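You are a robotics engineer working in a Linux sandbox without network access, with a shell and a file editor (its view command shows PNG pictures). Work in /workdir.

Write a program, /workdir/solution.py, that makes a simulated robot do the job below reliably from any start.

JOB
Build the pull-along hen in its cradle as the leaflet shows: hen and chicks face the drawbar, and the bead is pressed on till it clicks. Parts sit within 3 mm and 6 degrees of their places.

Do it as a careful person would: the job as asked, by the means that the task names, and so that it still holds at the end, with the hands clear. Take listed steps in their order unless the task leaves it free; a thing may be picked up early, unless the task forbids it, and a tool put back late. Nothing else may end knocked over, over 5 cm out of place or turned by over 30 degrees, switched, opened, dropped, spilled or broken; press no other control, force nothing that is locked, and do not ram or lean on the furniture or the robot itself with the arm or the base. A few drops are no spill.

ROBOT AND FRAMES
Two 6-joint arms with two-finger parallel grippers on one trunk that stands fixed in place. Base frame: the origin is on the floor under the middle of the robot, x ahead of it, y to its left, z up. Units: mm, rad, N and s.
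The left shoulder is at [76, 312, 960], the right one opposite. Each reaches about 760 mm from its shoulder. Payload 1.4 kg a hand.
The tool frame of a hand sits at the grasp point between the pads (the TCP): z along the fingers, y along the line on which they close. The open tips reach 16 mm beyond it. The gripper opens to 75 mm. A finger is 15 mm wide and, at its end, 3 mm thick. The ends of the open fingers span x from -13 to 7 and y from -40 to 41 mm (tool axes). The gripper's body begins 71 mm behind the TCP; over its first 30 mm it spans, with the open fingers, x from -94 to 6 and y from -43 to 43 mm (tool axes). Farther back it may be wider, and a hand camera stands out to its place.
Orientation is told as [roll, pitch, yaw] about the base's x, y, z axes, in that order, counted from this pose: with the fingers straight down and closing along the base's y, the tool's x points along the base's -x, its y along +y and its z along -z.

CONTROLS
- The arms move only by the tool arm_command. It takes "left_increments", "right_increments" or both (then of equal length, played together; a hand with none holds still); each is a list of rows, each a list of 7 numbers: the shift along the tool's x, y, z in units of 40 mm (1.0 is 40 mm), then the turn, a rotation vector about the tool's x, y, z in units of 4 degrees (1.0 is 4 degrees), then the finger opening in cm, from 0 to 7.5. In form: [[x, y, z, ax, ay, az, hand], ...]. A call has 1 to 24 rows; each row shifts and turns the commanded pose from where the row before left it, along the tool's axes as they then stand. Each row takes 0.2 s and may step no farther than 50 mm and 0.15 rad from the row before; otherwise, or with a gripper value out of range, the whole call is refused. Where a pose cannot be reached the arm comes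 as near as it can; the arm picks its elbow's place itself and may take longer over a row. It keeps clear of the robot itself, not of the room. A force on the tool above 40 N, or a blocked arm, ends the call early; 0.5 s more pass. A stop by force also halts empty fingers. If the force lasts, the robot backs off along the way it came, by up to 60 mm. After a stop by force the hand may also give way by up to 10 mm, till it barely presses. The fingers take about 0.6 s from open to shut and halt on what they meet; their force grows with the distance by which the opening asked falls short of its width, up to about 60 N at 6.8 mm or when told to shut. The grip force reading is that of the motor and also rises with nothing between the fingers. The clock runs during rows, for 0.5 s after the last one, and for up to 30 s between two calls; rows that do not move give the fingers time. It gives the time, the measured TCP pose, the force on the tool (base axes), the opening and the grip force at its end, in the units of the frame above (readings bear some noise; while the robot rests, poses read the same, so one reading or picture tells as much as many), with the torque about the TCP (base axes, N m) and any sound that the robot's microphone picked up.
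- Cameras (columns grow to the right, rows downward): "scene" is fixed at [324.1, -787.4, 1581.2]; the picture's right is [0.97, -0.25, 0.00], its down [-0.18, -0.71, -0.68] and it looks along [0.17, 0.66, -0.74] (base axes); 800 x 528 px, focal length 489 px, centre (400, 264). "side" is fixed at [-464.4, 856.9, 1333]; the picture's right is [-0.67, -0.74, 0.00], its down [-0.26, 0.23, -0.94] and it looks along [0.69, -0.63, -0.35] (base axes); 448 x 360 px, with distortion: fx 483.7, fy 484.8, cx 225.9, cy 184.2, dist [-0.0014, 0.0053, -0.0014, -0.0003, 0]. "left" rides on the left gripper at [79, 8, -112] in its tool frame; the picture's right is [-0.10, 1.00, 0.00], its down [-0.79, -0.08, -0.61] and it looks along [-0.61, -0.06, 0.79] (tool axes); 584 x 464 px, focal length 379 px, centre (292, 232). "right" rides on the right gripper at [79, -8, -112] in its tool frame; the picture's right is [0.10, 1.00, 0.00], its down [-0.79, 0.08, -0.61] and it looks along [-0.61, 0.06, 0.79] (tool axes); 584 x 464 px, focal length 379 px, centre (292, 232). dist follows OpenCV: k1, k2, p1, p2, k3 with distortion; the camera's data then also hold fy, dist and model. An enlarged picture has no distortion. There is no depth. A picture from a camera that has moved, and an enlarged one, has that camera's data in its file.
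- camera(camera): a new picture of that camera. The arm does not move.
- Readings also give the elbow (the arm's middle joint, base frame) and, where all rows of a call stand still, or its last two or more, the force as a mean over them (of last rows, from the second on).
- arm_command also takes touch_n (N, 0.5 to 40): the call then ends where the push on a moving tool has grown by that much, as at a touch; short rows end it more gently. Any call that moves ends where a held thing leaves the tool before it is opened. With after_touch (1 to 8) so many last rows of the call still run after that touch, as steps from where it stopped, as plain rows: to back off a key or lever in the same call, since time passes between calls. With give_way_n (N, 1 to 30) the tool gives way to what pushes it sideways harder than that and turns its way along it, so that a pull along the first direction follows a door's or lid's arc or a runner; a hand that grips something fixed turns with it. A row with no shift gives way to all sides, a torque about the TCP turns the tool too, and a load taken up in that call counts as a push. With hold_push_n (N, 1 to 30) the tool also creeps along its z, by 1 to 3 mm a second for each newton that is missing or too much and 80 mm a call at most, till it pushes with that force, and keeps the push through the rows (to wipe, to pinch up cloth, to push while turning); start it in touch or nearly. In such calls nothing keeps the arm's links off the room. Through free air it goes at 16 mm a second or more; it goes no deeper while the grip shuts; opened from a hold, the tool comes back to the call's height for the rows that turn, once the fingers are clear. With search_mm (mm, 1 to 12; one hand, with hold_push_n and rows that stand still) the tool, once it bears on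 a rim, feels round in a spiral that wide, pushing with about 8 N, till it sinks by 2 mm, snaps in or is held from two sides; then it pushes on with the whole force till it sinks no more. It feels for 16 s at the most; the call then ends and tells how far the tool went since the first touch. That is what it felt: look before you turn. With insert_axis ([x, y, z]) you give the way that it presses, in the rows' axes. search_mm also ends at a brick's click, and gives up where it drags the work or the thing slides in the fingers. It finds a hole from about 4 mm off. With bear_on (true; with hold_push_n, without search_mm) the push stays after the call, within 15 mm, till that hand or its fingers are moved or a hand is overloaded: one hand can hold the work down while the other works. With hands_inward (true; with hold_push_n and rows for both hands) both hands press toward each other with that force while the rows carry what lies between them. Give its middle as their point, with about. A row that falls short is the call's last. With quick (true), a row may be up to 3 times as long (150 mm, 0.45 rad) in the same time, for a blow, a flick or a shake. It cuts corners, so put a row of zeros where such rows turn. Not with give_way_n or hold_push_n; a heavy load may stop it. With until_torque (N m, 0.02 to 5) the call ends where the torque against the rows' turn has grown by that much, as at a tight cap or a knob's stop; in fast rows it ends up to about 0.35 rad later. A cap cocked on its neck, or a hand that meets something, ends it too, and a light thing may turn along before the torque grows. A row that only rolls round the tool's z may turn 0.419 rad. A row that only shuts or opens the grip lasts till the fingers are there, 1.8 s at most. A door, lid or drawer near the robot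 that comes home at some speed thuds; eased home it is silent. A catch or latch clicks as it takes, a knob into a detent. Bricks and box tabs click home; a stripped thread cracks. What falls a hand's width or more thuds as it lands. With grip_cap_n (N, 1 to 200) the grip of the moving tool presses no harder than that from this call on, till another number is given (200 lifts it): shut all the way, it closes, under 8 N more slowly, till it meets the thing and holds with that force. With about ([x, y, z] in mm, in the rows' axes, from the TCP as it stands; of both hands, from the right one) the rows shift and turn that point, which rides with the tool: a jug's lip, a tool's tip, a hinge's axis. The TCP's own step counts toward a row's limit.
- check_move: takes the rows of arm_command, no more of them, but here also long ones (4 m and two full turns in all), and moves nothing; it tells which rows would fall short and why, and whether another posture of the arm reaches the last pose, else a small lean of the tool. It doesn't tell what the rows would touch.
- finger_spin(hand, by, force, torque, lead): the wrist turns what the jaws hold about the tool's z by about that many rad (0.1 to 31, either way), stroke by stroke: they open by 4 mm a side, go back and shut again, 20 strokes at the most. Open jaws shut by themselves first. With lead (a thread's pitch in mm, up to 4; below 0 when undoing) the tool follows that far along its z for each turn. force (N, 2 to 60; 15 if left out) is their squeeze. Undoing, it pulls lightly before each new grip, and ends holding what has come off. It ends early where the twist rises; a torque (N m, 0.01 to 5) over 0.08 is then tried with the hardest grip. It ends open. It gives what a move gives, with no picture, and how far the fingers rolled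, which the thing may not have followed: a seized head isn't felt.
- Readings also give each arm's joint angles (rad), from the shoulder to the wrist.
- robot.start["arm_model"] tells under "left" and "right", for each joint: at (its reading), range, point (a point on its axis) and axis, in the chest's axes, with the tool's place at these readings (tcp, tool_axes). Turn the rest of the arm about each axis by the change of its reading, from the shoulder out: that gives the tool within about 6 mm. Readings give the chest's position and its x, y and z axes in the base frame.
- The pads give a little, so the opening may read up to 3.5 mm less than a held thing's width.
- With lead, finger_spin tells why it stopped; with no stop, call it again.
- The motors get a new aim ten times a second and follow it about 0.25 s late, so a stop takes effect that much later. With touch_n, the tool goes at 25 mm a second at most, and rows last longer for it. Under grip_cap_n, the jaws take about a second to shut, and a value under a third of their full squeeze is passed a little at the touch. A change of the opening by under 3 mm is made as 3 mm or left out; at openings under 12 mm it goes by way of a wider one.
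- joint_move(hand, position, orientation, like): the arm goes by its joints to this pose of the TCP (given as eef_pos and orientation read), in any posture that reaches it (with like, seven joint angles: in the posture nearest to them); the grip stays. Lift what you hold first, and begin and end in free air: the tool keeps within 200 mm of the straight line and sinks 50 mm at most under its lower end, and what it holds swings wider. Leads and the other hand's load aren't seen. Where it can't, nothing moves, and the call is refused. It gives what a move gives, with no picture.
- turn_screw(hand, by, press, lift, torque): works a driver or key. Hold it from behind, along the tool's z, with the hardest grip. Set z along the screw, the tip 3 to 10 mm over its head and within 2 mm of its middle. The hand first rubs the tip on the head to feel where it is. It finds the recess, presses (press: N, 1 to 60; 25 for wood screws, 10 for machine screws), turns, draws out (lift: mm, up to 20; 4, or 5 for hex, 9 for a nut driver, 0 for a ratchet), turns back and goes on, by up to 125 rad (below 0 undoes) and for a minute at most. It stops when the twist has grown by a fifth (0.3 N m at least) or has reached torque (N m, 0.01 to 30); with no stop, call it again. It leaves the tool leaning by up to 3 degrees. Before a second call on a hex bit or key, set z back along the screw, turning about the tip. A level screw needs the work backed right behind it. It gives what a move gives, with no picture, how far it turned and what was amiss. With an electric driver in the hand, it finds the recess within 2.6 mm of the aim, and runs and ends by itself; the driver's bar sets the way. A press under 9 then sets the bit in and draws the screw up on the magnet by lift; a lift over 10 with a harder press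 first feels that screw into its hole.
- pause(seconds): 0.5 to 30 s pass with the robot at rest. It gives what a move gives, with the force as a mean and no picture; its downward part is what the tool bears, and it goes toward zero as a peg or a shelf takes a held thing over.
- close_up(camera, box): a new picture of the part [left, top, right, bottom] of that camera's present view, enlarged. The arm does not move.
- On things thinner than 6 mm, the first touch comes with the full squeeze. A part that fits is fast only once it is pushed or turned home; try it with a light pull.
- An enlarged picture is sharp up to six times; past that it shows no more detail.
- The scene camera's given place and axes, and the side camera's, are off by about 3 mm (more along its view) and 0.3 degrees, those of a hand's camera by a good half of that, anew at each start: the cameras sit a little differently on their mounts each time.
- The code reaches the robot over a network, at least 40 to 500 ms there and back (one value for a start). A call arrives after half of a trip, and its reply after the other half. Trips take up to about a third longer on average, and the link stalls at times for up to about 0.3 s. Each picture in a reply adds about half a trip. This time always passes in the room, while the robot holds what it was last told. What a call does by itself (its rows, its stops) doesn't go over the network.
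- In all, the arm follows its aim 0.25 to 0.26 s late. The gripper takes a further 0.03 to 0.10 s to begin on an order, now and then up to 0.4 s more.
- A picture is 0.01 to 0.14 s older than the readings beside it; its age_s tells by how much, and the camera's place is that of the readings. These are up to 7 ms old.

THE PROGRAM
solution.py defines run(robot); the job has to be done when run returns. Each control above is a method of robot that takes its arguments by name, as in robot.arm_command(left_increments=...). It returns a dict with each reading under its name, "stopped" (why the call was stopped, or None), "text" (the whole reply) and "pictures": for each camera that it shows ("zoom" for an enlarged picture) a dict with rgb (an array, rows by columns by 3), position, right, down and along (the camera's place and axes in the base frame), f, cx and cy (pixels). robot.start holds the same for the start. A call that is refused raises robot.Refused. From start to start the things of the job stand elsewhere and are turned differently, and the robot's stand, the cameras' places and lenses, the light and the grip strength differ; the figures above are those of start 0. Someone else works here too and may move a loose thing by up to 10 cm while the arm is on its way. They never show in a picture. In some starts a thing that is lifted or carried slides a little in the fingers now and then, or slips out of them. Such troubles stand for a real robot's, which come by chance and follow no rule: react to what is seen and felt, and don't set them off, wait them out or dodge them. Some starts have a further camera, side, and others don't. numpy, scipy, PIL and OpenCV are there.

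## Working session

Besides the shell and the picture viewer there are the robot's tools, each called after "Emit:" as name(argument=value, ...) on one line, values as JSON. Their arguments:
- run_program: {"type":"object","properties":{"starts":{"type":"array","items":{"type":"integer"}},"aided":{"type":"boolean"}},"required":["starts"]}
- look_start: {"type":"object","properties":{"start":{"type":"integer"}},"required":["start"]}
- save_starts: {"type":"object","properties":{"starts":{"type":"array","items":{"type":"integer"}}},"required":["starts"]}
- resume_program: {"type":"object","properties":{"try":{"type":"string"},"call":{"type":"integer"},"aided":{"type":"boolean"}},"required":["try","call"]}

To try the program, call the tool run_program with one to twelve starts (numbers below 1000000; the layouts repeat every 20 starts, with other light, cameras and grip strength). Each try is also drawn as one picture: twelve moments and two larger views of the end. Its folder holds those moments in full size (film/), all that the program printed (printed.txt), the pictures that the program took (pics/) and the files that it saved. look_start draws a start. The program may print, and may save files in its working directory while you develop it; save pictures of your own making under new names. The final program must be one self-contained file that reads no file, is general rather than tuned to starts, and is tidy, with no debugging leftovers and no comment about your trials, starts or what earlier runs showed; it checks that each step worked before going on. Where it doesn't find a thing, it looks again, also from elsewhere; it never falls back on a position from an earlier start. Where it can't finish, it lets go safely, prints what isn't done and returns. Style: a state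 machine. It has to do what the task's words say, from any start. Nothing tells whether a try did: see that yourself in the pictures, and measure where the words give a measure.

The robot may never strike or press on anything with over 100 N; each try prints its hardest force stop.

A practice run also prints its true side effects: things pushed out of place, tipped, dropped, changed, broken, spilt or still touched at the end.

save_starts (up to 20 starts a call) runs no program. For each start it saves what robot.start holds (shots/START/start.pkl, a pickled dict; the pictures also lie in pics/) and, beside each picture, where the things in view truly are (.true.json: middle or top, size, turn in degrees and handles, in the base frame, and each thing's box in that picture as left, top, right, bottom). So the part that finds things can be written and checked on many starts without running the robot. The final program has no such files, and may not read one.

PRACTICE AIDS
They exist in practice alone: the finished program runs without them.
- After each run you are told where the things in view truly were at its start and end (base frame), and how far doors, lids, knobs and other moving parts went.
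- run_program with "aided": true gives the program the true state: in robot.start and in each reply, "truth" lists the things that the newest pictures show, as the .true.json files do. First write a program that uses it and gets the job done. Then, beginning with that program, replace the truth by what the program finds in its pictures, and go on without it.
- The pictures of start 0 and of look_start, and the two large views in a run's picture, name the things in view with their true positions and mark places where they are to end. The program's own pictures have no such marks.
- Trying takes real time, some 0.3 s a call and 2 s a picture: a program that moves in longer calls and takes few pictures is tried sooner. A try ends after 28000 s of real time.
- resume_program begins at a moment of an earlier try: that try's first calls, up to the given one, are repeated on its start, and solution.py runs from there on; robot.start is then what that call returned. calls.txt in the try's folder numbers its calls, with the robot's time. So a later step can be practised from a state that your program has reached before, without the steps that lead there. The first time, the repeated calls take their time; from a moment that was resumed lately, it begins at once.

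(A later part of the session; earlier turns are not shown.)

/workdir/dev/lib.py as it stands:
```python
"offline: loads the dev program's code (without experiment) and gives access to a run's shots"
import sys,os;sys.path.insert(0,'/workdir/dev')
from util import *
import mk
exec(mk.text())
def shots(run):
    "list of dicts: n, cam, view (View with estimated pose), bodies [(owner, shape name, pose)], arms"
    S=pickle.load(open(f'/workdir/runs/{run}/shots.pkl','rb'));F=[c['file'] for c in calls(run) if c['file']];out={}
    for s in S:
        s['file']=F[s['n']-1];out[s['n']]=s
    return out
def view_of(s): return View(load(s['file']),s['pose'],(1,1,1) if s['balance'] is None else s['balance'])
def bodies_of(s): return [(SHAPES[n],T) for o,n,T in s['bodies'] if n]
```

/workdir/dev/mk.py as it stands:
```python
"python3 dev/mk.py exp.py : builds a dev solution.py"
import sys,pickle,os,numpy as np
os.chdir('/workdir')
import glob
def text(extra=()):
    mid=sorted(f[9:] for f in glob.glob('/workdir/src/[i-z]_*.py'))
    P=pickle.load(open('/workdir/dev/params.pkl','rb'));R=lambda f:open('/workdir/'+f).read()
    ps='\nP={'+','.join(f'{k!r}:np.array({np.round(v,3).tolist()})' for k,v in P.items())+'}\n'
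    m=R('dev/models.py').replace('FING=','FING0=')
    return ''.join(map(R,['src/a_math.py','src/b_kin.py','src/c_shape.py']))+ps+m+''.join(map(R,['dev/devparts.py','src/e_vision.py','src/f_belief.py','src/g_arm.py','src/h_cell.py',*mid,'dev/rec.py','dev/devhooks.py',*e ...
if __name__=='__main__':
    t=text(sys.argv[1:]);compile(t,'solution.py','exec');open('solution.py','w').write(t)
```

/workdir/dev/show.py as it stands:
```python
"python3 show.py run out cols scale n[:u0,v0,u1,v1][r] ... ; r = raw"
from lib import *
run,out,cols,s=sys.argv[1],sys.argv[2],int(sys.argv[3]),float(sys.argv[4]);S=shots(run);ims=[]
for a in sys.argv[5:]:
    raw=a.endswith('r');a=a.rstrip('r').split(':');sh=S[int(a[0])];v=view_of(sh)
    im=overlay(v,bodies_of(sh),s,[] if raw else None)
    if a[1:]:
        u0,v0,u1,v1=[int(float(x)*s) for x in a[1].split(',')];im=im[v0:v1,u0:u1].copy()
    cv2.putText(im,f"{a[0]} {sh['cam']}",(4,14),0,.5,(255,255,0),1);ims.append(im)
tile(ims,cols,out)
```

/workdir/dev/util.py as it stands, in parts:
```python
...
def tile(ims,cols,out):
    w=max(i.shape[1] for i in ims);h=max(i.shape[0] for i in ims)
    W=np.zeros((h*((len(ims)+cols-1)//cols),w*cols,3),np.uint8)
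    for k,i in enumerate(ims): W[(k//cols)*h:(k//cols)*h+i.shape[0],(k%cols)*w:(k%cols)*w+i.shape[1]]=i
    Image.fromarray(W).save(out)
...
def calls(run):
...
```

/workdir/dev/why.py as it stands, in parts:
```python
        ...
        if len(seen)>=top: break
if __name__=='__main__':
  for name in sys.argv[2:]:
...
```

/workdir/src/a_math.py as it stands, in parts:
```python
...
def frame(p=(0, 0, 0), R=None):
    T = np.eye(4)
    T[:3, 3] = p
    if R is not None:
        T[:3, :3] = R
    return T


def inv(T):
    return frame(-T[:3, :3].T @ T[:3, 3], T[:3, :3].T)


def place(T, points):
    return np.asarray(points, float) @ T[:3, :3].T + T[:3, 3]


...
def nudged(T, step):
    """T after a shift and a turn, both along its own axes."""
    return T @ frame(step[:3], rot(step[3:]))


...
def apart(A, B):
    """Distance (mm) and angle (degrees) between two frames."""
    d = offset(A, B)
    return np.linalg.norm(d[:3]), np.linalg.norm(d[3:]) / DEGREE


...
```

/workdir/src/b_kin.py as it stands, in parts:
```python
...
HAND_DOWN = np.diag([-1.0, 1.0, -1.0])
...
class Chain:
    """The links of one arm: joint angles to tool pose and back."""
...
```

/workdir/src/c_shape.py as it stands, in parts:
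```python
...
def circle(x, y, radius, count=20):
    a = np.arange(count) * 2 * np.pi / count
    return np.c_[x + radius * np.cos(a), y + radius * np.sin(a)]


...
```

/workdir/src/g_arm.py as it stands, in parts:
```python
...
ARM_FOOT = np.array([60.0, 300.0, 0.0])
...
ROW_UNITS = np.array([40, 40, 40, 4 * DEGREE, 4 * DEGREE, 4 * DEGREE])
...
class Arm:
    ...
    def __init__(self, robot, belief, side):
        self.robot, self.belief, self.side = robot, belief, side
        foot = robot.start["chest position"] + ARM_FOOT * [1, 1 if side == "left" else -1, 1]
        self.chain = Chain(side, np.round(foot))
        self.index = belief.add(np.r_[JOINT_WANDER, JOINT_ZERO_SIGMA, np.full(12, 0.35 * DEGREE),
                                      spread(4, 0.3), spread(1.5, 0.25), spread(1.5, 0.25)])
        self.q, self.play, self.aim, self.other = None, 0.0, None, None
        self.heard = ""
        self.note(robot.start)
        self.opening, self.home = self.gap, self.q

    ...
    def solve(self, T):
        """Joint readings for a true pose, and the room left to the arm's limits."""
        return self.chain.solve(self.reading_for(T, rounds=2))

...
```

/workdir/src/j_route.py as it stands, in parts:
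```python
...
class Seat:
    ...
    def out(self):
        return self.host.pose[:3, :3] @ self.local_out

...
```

View /tmp/a.png

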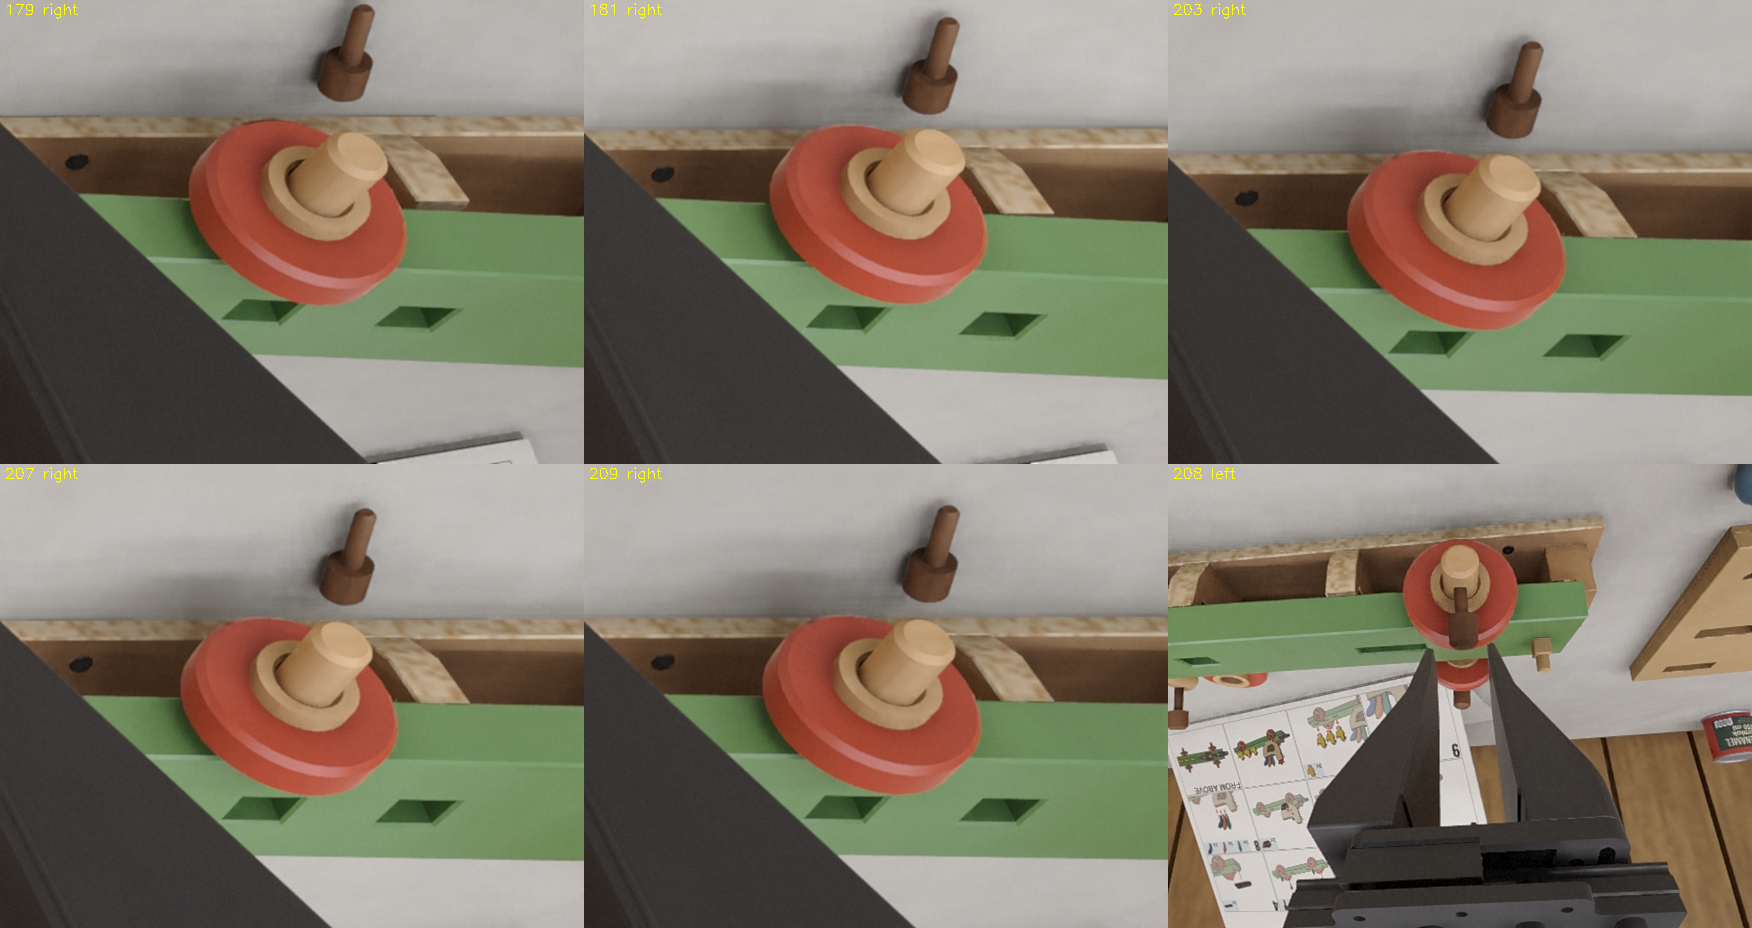

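```bash
cd /workdir/dev && cat > t2.py <<'EOF'
from lib import *
S=shots('011_start2');C=calls('011_start2')
for n in(11,13,24,26,41,179,181):
    s=S[n];v=view_of(s);c=[c for c in C if c['file']==s['file']][0]
    held=[(o,T) for o,nm,T in s['bodies'] if o in('wheel','pin')];a=s['arms']['left' if s['cam']=='right' else 'right']['pose']
    p=place(inv(s['pose']),a[:3,3]);print(n,c['kw'],'tcp px',232+379*p[:2]/p[2]+[60,0],p[2],v.f,v.centre,s['arms'][s['cam']]['gap'])
EOF
python3 t2.py
```

```text
11 {'camera': 'right', 'box': [235, 31, 461, 211]} tcp px [355.85 181.89] 290.32737582736434 976.9 [147.1 517.6] 75.0
13 {'camera': 'right', 'box': [235, 33, 459, 211]} tcp px [360.   151.22] 284.9591311074343 987.9 [148.1 518.2] 75.0
24 {'camera': 'left', 'box': [220, 67, 450, 250]} tcp px [370.06 210.42] 271.97796131735873 960.9 [182.5 417.9] 75.0
26 {'camera': 'left', 'box': [0, 308, 116, 400]} tcp px [-171.09  369.68] 533.470119500652 1907.9 [1469.6 -382.7] 75.0
41 {'camera': 'right', 'box': [156, 59, 409, 260]} tcp px [335.5  188.64] 252.42992734715196 874.8 [313.4 398.9] 75.0
179 {'camera': 'right', 'box': [441, 213, 584, 327]} tcp px [741.64 303.68] 402.01193961177495 1542.5 [-605.    76.8] 74.5
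181 {'camera': 'right', 'box': [440, 210, 584, 324]} tcp px [735.48 295.57] 405.77983890626814 1536.9 [-600.7   89.6] 74.5
```

```bash
cd /workdir/dev && python3 show.py 011_start2 /tmp/a.png 3 1 37 38 39 50 51 52; grep -A12 'fetch \[rear left wheel\]' ../runs/011_start2/log.txt | tail -6 | cut -c1-140;  grep -A10 'fetch \[front right wheel\]' ../runs/011_start2/log.txt | cut -c1-140
```

```text
    #39 left wheel exp 168 cnt 42 sup 0.26 d [ 0.26  1.64 -1.24  0.19 -4.76 -0.06] sd [0.82 0.18 0.2 ] 
    #39 left wheel exp 168 cnt 124 sup 0.95 d [ -0.51   0.12 -11.1    0.65  -0.98  -0.24] sd [0.37 0.07 0.07] wide
  in hand [ -0.51   0.13 -11.07   0.65  -0.99  -0.25] 53.1
== route [rear left wheel] call 120 pic 39 cpu 33
   -> rear left wheel left cost 1.8 put rear left wheel [  0.   0.   0. -72.   0.  -0.]
== fit [rear left wheel] call 120 pic 39 cpu 33
== fetch [front right wheel] call 151 pic 49 cpu 38
    #50 left tray1 exp 322 cnt 313 sup 1.00 d [ 0.6  -2.47  0.01 -0.09 -0.15 -0.46] sd [0.17 0.14 0.16] 
    #50 left wheel exp 73 cnt 72 sup 1.00 d [ 0.01 -0.05 -0.06 -0.02  0.3   0.04] sd [0.42 0.1  0.26] 
    #51 left tray1 exp 367 cnt 371 sup 1.00 d [ 0.31  1.05  0.45  0.03 -0.37  0.09] sd [0.18 0.1  0.13] 
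    #51 left wheel exp 100 cnt 96 sup 1.00 d [-0.13  0.18  0.11  0.02  0.15  0.03] sd [0.34 0.06 0.12] 
  settled 6.65145969823313
  gap 53.5 width 56.0 moved [ 0.49 -0.08 -0.21  0.01  0.06 -0.04]
    #52 left wheel exp 141 cnt 97 sup 0.55 d [ 1.31 -0.57  4.03 -0.29 11.98 -2.35] sd [0.58 0.12 0.13] 
    #52 left wheel exp 141 cnt 127 sup 0.95 d [ 2.61  0.06  7.18 -0.34 -1.69  0.26] sd [0.36 0.06 0.11] wide
  in hand [ 2.6   0.06  7.16 -0.34 -1.68  0.26] 53.5
== route [front right wheel] call 168 pic 52 cpu 40
```

View /tmp/a.png

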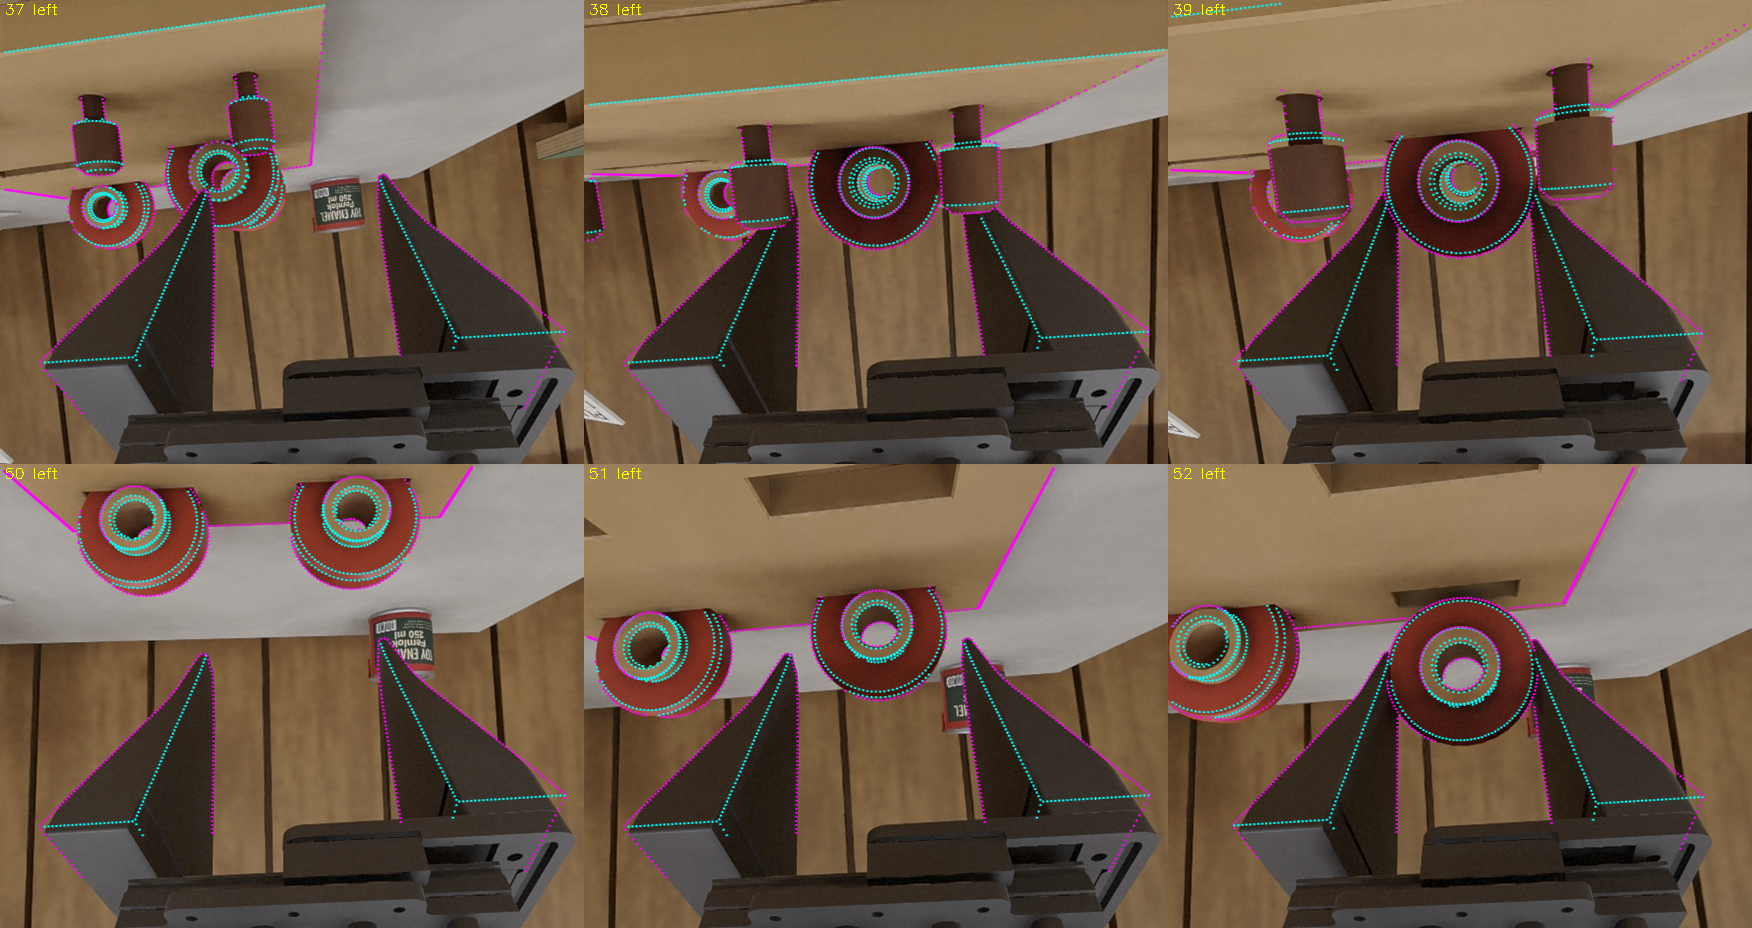

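```bash
cd /workdir/dev && cat > moves.py <<'EOF'
"python3 moves.py run first last : commanded vs measured motion"
from lib import *
C=calls(sys.argv[1]);cmd={};prev={}
def P_(r,h): return frame(r[h+'_eef_pos'],Rotation.from_euler('xyz',r[h+'_orientation']).as_matrix()@HAND_DOWN)
for h in('left','right'): cmd[h]=prev[h]=P_(C[0]['r'],h)
np.set_printoptions(precision=1)
for i,c in enumerate(C):
    show=int(sys.argv[2])<=i<=int(sys.argv[3])
    if c['name']!='arm_command':
        if show: print(i,c['name'],c['kw'].get('camera'))
        continue
    for h in('left','right'):
        rows=c['kw'].get(h+'_increments')
        if not rows: continue
        T=c0=cmd[h]
        for r in rows: T=nudged(T,np.array(r[:6])*ROW_UNITS)
        R=P_(c['r'],h);cmd[h]=R if c['r']['stopped'] else T
        if show: print(i,h[0],len(rows),'cmd',T[:3,3]-c0[:3,3],'got',R[:3,3]-prev[h][:3,3],'lead',T[:3,3]-R[:3,3],f'{apart(T,R)[1]:.1f}deg','F',np.array(c['r'][h+'_ft_force']),'gap',c['r'][h+'_finger_gap'],'q',np.round(c['r'][h+'_joint angles'],2).tolist() if i%4==0 else '','OOR' if 'out of reach' in c['r']['text'] else '')
        prev[h]=R
EOF
python3 moves.py 011_start2 108 121; python3 moves.py 011_start2 155 168
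```

```text
108 camera left
109 l 4 cmd [ 20.  -32.1 -11.6] got [ 20.8 -31.2 -11.2] lead [-0.  -0.3 -0.5] 0.6deg F [-1.5 -0.8  3. ] gap 65.9 q  
110 l 3 cmd [ 6.1 -2.5 -4.6] got [ 5.1 -1.8 -5.6] lead [ 1.  -1.1  0.6] 0.6deg F [-2.6  0.   1. ] gap 65.9 q  
111 l 3 cmd [ 1.  -0.7  1. ] got [ 1.6 -1.1  1. ] lead [ 0.4 -0.7  0.5] 0.3deg F [-3.1  0.8  1.4] gap 65.9 q  
112 camera left
113 l 4 cmd [ 8.  -0.8 -4.7] got [ 8.2  0.1 -2. ] lead [ 0.2 -1.6 -2.2] 0.6deg F [-3.4  0.3  2.1] gap 65.9 q  
114 l 5 cmd [ 7.6 -0.4 -7.2] got [ 7.7 -1.4 -7.1] lead [ 0.  -0.6 -2.3] 0.4deg F [-3.4  0.4  2.3] gap 65.9 q  
115 l 3 cmd [ 2.4  3.7 -1.6] got [ 2.4  3.4 -1.9] lead [ 0.  -0.4 -1.9] 0.3deg F [-3.8 -0.5  2.9] gap 65.9 q  
116 l 1 cmd [0. 0. 0.] got [ 0.1 -0.4 -0.1] lead [-0.1  0.  -1.8] 0.3deg F [-1.6  0.5  0.7] gap 53.5 q [-0.05, 0.88, 0.0, 1.82, -0.61, 1.54, -0.08] 
117 l 2 cmd [0. 0. 0.] got [0. 0. 0.] lead [-0.1  0.  -1.8] 0.3deg F [-2.6  0.1  0.8] gap 53.5 q  
118 l 7 cmd [-0.  -0.1 17.7] got [-0.2  0.9 14.6] lead [ 0.1 -0.9  1.2] 0.2deg F [ 3.9  0.  -3.4] gap 53.1 q  
119 camera left
120 l 24 cmd [-179.  -529.3   25.5] got [-180.5 -528.5   24. ] lead [ 1.6 -1.7  2.7] 1.2deg F [-2.3  3.   2.8] gap 53.1 q [0.92, 1.08, 0.0, 1.7, -0.99, 1.86, 1.33] 
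121 l 1 cmd [0. 0. 0.] got [0. 0. 0.] lead [ 1.6 -1.7  2.7] 1.2deg F [-1.2  2.7  2.9] gap 53.1 q  
155 l 3 cmd [ 5.3  1.3 -6.5] got [ 3.9  0.5 -7.7] lead [ 0.8 -1.7 -1.2] 0.3deg F [-6.2 -0.8  1.9] gap 66.1 q  
156 l 3 cmd [1.3 1.  1.2] got [ 1.1  0.7 -1.3] lead [ 1.  -1.4  1.3] 0.3deg F [-1.5  0.3 -0.1] gap 66.1 q [-0.04, 1.07, 0.0, 1.1, 0.18, 1.55, -0.08] 
157 camera left
158 l 4 cmd [ 7.4  1.6 -3.7] got [9.4 1.1 0.1] lead [-1.  -1.  -2.5] 0.5deg F [-7.5  0.7 -0.2] gap 66.1 q  
159 l 5 cmd [  4.1   0.6 -10.4] got [  4.    0.1 -10.5] lead [-0.9 -0.5 -2.3] 0.5deg F [-6.8 -0.6  0.3] gap 66.1 q  
160 l 3 cmd [ 2.2  0.5 -2. ] got [ 1.6  0.2 -2. ] lead [-0.3 -0.2 -2.4] 0.7deg F [-7.2 -0.8  0.8] gap 66.1 q [-0.05, 1.16, 0.0, 0.96, 0.23, 1.55, -0.07] 
161 l 3 cmd [ 0.6  0.1 -0. ] got [0. 0. 0.] lead [ 0.3 -0.1 -2.4] 0.8deg F [-8.5 -1.   1. ] gap 66.1 q  
162 l 3 cmd [ 0.6  0.1 -0. ] got [1.7 0.8 0.8] lead [-0.8 -0.8 -3.3] 0.4deg F [-9.  -0.5  0.7] gap 66.1 q  
163 l 3 cmd [-1.1 -0.5 -0.9] got [-4.2  0.4 -6.8] lead [ 2.3 -1.8  2.7] 0.5deg F [10.8 -0.2 -2.3] gap 66.1 q  
164 l 1 cmd [0. 0. 0.] got [-0.5 -0.1 -0.2] lead [ 2.8 -1.7  2.9] 0.6deg F [ 7.5  0.1 -0.5] gap 53.5 q [-0.05, 1.17, 0.0, 0.96, 0.24, 1.55, -0.08] 
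165 l 2 cmd [0. 0. 0.] got [0. 0. 0.] lead [ 2.8 -1.7  2.9] 0.6deg F [7.1 0.5 0.9] gap 53.5 q  
166 l 7 cmd [-0.2 -0.1 17.6] got [ 0.8 -0.3 16.6] lead [ 1.8 -1.4  3.9] 0.2deg F [ 0.7  0.1 -2.7] gap 53.5 q  
167 camera left
168 l 15 cmd [ -53.9 -296.2   12.2] got [ -53.9 -296.2   15.2] lead [ 1.8 -1.4  0.9] 0.6deg F [ 4.  -2.2 -0.5] gap 53.5 q [0.49, 1.3, 0.0, 0.54, 0.62, 1.9, 0.32] 
```

```bash
cd /workdir/dev && cat > fric.py <<'EOF'
from lib import *
def series(run):
    C=calls(run);cmd={};out={'left':[],'right':[]}
    def P_(r,h): return frame(r[h+'_eef_pos'],Rotation.from_euler('xyz',r[h+'_orientation']).as_matrix()@HAND_DOWN)
    ch={h:Chain(h,np.round(C[0]['r']['chest position']+ARM_FOOT*[1,1 if h=='left' else -1,1])) for h in out}
    for h in out: cmd[h]=P_(C[0]['r'],h)
    for i,c in enumerate(C):
        if c['name']!='arm_command': continue
        for h in out:
            rows=c['kw'].get(h+'_increments')
            if not rows: continue
            T=cmd[h];W=[T]
            for r in rows: T=nudged(T,np.array(r[:6])*ROW_UNITS);W.append(T)
            R=P_(c['r'],h);cmd[h]=R if c['r']['stopped'] else T
            out[h].append(dict(i=i,qc=ch[h].solve(np.array(W))[0],q=ch[h].solve(R)[0],qj=np.delete(c['r'][h+'_joint angles'],2),tag=c['tag'],oor='out of reach' in c['r']['text'],stop=c['r']['stopped'],still=not np.any(rows[-1][:6]),rows=rows))
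    return out
if __name__=='__main__':
    import matplotlib;matplotlib.use('Agg');import matplotlib.pyplot as plt
    f,ax=plt.subplots(4,6,figsize=(18,10))
    for r,(run,h) in enumerate((('011_start2','left'),('011_start2','right'),('011_start0','left'),('011_start0','right'))):
        S=series(run)[h];k=next((n for n,s in enumerate(S) if s['oor'] or s['stop']),len(S));print(run,h,len(S),k,[s['i'] for s in S if s['stop']])
        S=[s for s in S[:k] if s['still']]
        for j in range(6):
            d=[];e=[]
            for s in S:
                dq=np.diff(s['qc'][:,j]);dq=dq[np.abs(dq)>1e-6]
                if len(dq): d.append(np.degrees(dq[-1]));e.append(np.degrees(s['q'][j]-s['qc'][-1,j]))
            ax[r,j].plot(d,e,'.',ms=3);ax[r,j].set_xscale('symlog',linthresh=.03);ax[r,j].grid();ax[r,j].set_ylim(-1,1)
    plt.tight_layout();plt.savefig('/tmp/a.png',dpi=85)
EOF
python3 fric.py
```

```text
Traceback (most recent call last):
  File "/workdir/dev/fric.py", line 18, in <module>
    import matplotlib;matplotlib.use('Agg');import matplotlib.pyplot as plt
    ^^^^^^^^^^^^^^^^^
ModuleNotFoundError: No module named 'matplotlib'
```

```bash
cd /workdir/dev && cat > plot.py <<'EOF'
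import numpy as np,cv2
def panel(x,y,xr,yr,title='',w=290,h=220,c=None):
    im=np.full((h,w,3),255,np.uint8);f=lambda a,r,n:(np.asarray(a,float)-r[0])/(r[1]-r[0])*n
    for v in np.linspace(*yr,5): vv=int(h-1-f(v,yr,h-1));cv2.line(im,(0,vv),(w,vv),(220,220,220));cv2.putText(im,f'{v:g}',(0,min(max(vv,10),h-2)),0,.33,(90,90,90))
    for u in np.linspace(*xr,5): uu=int(f(u,xr,w-1));cv2.line(im,(uu,0),(uu,h),(220,220,220))
    for k,(u,v) in enumerate(zip(f(x,xr,w-1),h-1-f(y,yr,h-1))): cv2.circle(im,(int(np.clip(u,0,w-1)),int(np.clip(v,0,h-1))),1,(200,0,0) if c is None else c[k],-1)
    cv2.putText(im,title,(40,12),0,.4,(0,0,0));cv2.rectangle(im,(0,0),(w-1,h-1),(0,0,0));return im
EOF
python3 - <<'EOF'
s=open('fric.py').read();s=s[:s.index("if __name__")]+'''if __name__=='__main__':
    from plot import panel
    ims=[]
    for r,(run,h) in enumerate((('011_start2','left'),('011_start2','right'),('011_start0','left'),('011_start0','right'))):
        S=series(run)[h];k=next((n for n,s in enumerate(S) if s['oor'] or s['stop']),len(S));print(run,h,len(S),k,[s['i'] for s in S if s['stop']])
        S=[s for s in S[:k] if s['still']]
        for j in range(6):
            d=[];e=[]
            for s in S:
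                dq=np.diff(s['qc'][:,j]);dq=dq[np.abs(dq)>1e-6]
                if len(dq): d.append(np.degrees(dq[-1]));e.append(np.degrees(s['q'][j]-s['qc'][-1,j]))
            ims.append(panel(np.arcsinh(np.array(d)/.03),e,(-6,6),(-1,1),f'{run} {h} j{j}'))
    tile(ims,6,'/tmp/a.png')
'''
open('fric.py','w').write(s)
EOF
python3 fric.py
```

```text
011_start2 left 430 181 []
011_start2 right 348 348 []
011_start0 left 696 385 []
011_start0 right 296 296 []
```

View /tmp/a.png

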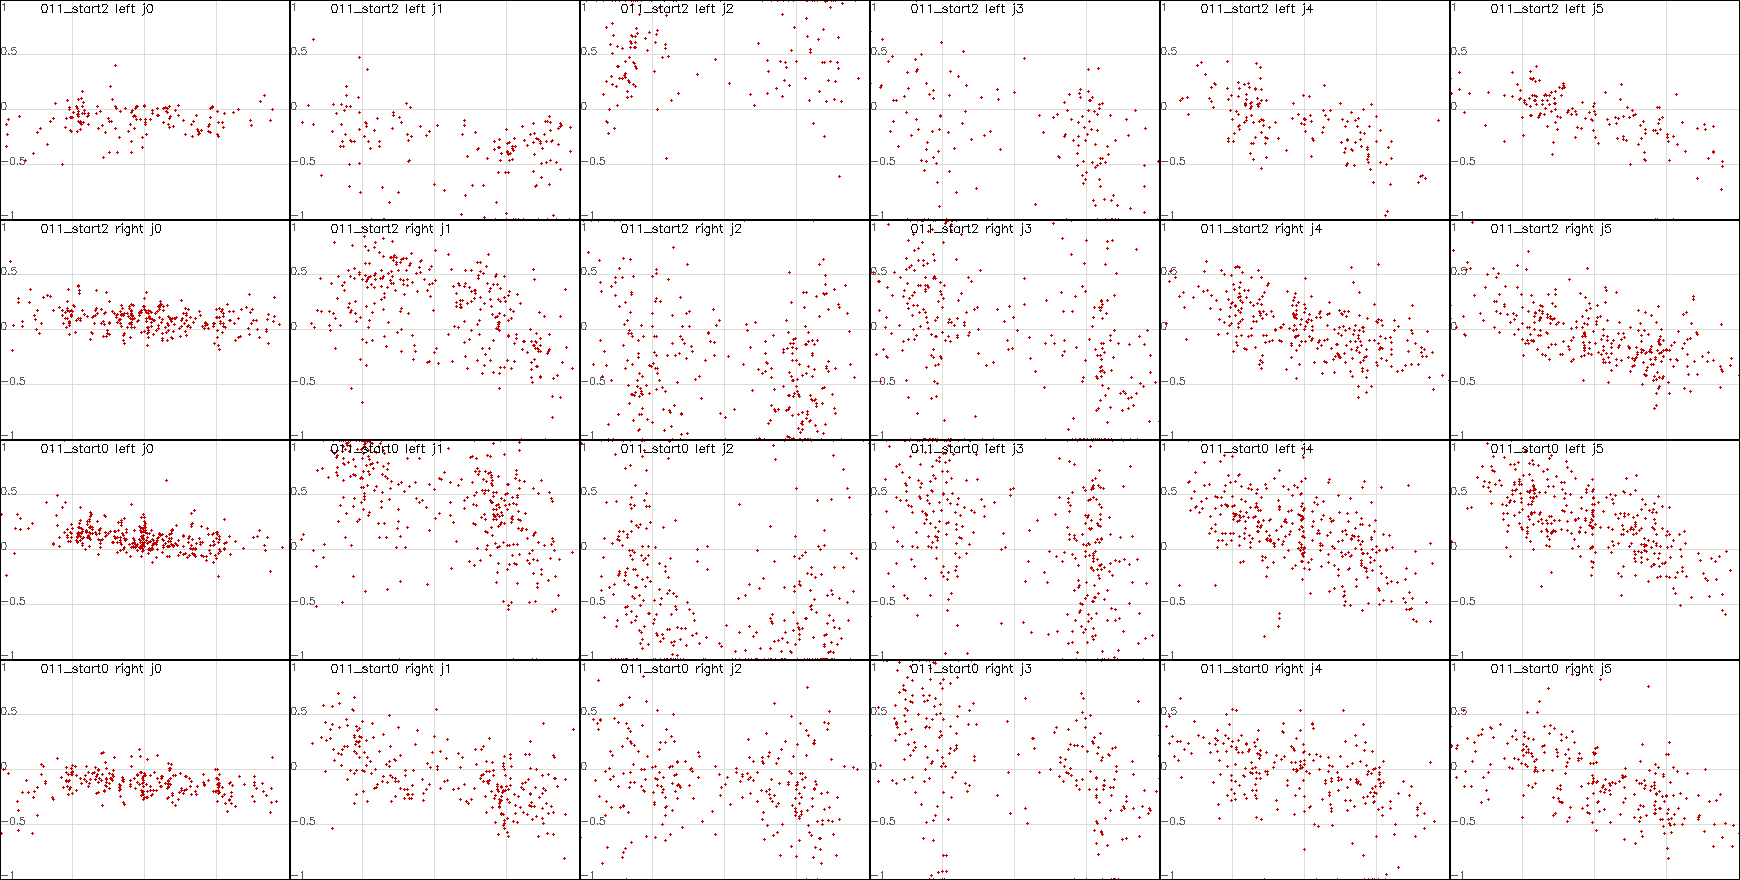

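```bash
cd /workdir/dev && cat > t3.py <<'EOF'
from fric import *
from plot import panel
S=series('011_start2')['left']
for a,b in zip(S,S[1:]):
    if 109<=b['i']<=118 or 155<=b['i']<=166 or 175<=b['i']<=190: print(b['i'],len(b['rows']),'cmd',np.degrees(b['qc'][-1]-b['qc'][0]),'extra',np.degrees(b['q']-a['q']-(b['qc'][-1]-b['qc'][0])))
ims=[]
for run,h in(('011_start2','left'),('011_start2','right'),('011_start0','left'),('011_start0','right')):
    S=series(run)[h]
    for j in range(6):
        d=[];e=[];c=[];last=0
        for a,b in zip(S,S[1:]):
            dq=np.degrees(b['qc'][-1]-b['qc'][0]);got=np.degrees(b['q']-a['q'])
            if np.abs(dq).max()<4 and np.abs(dq).max()>0 and not b['oor'] and not a['oor'] and b['tag'].startswith(('fetch','fit')): d.append(dq[j]);e.append(got[j]-dq[j]);c.append((200,0,0) if last*dq[j]>0 else (0,0,220))
            if abs(got[j])>.03: last=np.sign(got[j])
        ims.append(panel(d,e,(-1.5,1.5),(-1,1),f'{run} {h} j{j}',c=c))
tile(ims,6,'/tmp/a.png')
EOF
python3 t3.py
```

```text
109 4 cmd [  3.18   5.15   1.65 -14.49  -0.41   3.69] extra [-0.06 -0.02 -0.32  0.47  0.06 -0.24]
110 3 cmd [ 0.25  1.62 -1.75  0.01 -0.11  0.21] extra [-0.05  0.04  0.25 -0.25  0.17  0.27]
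111 3 cmd [ 0.05 -0.04 -0.24  0.23 -0.18 -0.27] extra [-0.03  0.12  0.   -0.36 -0.19  0.2 ]
113 4 cmd [ 0.16  1.84 -2.58  0.91  0.05 -0.29] extra [-0.22 -0.32  0.39 -0.63 -0.39  0.2 ]
114 5 cmd [ 0.22  2.14 -2.88  1.28  0.41 -0.18] extra [ 0.13 -0.03 -0.08  0.2   0.08 -0.07]
115 3 cmd [-0.38  0.63 -0.76  0.05 -0.06  0.07] extra [ 0.02  0.04 -0.07  0.11 -0.08 -0.25]
116 1 cmd [0. 0. 0. 0. 0. 0.] extra [ 0.08  0.03 -0.02 -0.02  0.13  0.01]
117 2 cmd [0. 0. 0. 0. 0. 0.] extra [0. 0. 0. 0. 0. 0.]
118 7 cmd [ 0.01 -2.94  0.3   2.65  0.   -0.  ] extra [-0.12  0.47 -0.09 -0.27 -0.05  0.02]
155 3 cmd [-0.02  1.82 -1.83 -0.32  0.35  0.22] extra [ 0.01  0.04 -0.04  0.43 -0.29 -0.24]
156 3 cmd [-0.02 -0.04  0.05 -0.43  0.3   0.23] extra [ 0.06  0.17  0.26 -0.43  0.12 -0.09]
158 4 cmd [-0.13  2.42 -3.9   1.46 -0.03  0.1 ] extra [ 0.06 -0.35  0.22 -0.59 -0.02 -0.1 ]
159 5 cmd [-0.04  2.86 -3.66  1.54  0.03  0.11] extra [ 0.02 -0.11  0.31 -0.29 -0.02  0.2 ]
160 3 cmd [-0.02  0.99 -1.56  0.67  0.03 -0.2 ] extra [ 0.04 -0.3   0.65 -0.46  0.1   0.21]
161 3 cmd [-0.01  0.3  -0.66  0.47 -0.1  -0.21] extra [ 0.01 -0.3   0.66 -0.47  0.1   0.21]
162 3 cmd [-0.01  0.31 -0.67  0.47 -0.1  -0.21] extra [-0.06  0.61 -1.65  1.43 -0.07 -0.32]
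163 3 cmd [ 0.04 -0.63  1.69 -1.45  0.07  0.32] extra [-0.1   0.39  0.15  0.31 -0.11 -0.32]
164 1 cmd [0. 0. 0. 0. 0. 0.] extra [ 0.   -0.08  0.18 -0.04 -0.01  0.04]
165 2 cmd [0. 0. 0. 0. 0. 0.] extra [0. 0. 0. 0. 0. 0.]
166 7 cmd [ 0.01 -1.76 -0.65  2.42  0.    0.  ] extra [ 0.03  0.07  0.29 -0.72  0.01  0.  ]
175 3 cmd [ 0.03 -0.23 -0.31  0.21 -0.22 -0.08] extra [ 0.06 -0.32  0.75 -0.64  0.31  0.1 ]
178 3 cmd [ 0.22  0.19 -0.73  1.11  0.03 -0.32] extra [-0.15 -0.71  1.43 -1.19 -0.24  0.11]
179 3 cmd [ 0.23 -0.06  0.13  0.43  0.29 -0.04] extra [ 0.06  0.24 -0.86  0.71 -0.24 -0.19]
180 4 cmd [-0.31 -0.27  0.93 -0.74  0.24  0.2 ] extra [ 0.01  0.05  0.08  0.21 -0.22 -0.13]
181 3 cmd [-0.01  0.   -0.18 -0.16  0.22  0.12] extra [ 0.09  0.03 -0.07 -0.09  0.35 -0.03]
182 3 cmd [-0.01 -0.04  0.09  0.09 -0.35  0.03] extra [-0.12  0.21 -1.32  0.71 -0.13 -0.09]
183 4 cmd [ 0.04 -0.21  1.32 -0.7   0.13  0.09] extra [ 0.04 -0.38  1.25 -0.84 -0.01  0.02]
184 3 cmd [ 0.04  0.43 -1.36  0.9   0.01 -0.02] extra [-0.01 -0.16 -0.09  0.11  0.03  0.08]
185 7 cmd [ 0.53 -2.85  6.14 -3.02  0.17  0.22] extra [-0.19  0.3   0.33 -1.08  0.18 -0.1 ]
188 3 cmd [-0.19  0.12  0.7  -1.27  0.18 -0.1 ] extra [ 0.13 -0.28  0.37  0.13 -0.13  0.11]
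189 4 cmd [-0.46  2.13 -4.29  2.06 -0.16 -0.23] extra [ 0.06 -0.11 -0.43  0.86  0.08  0.17]
190 3 cmd [ 0.41  1.62 -4.54  3.29 -0.08  0.31] extra [ 0.03  0.02 -0.01 -0.06  0.04 -0.27]
```

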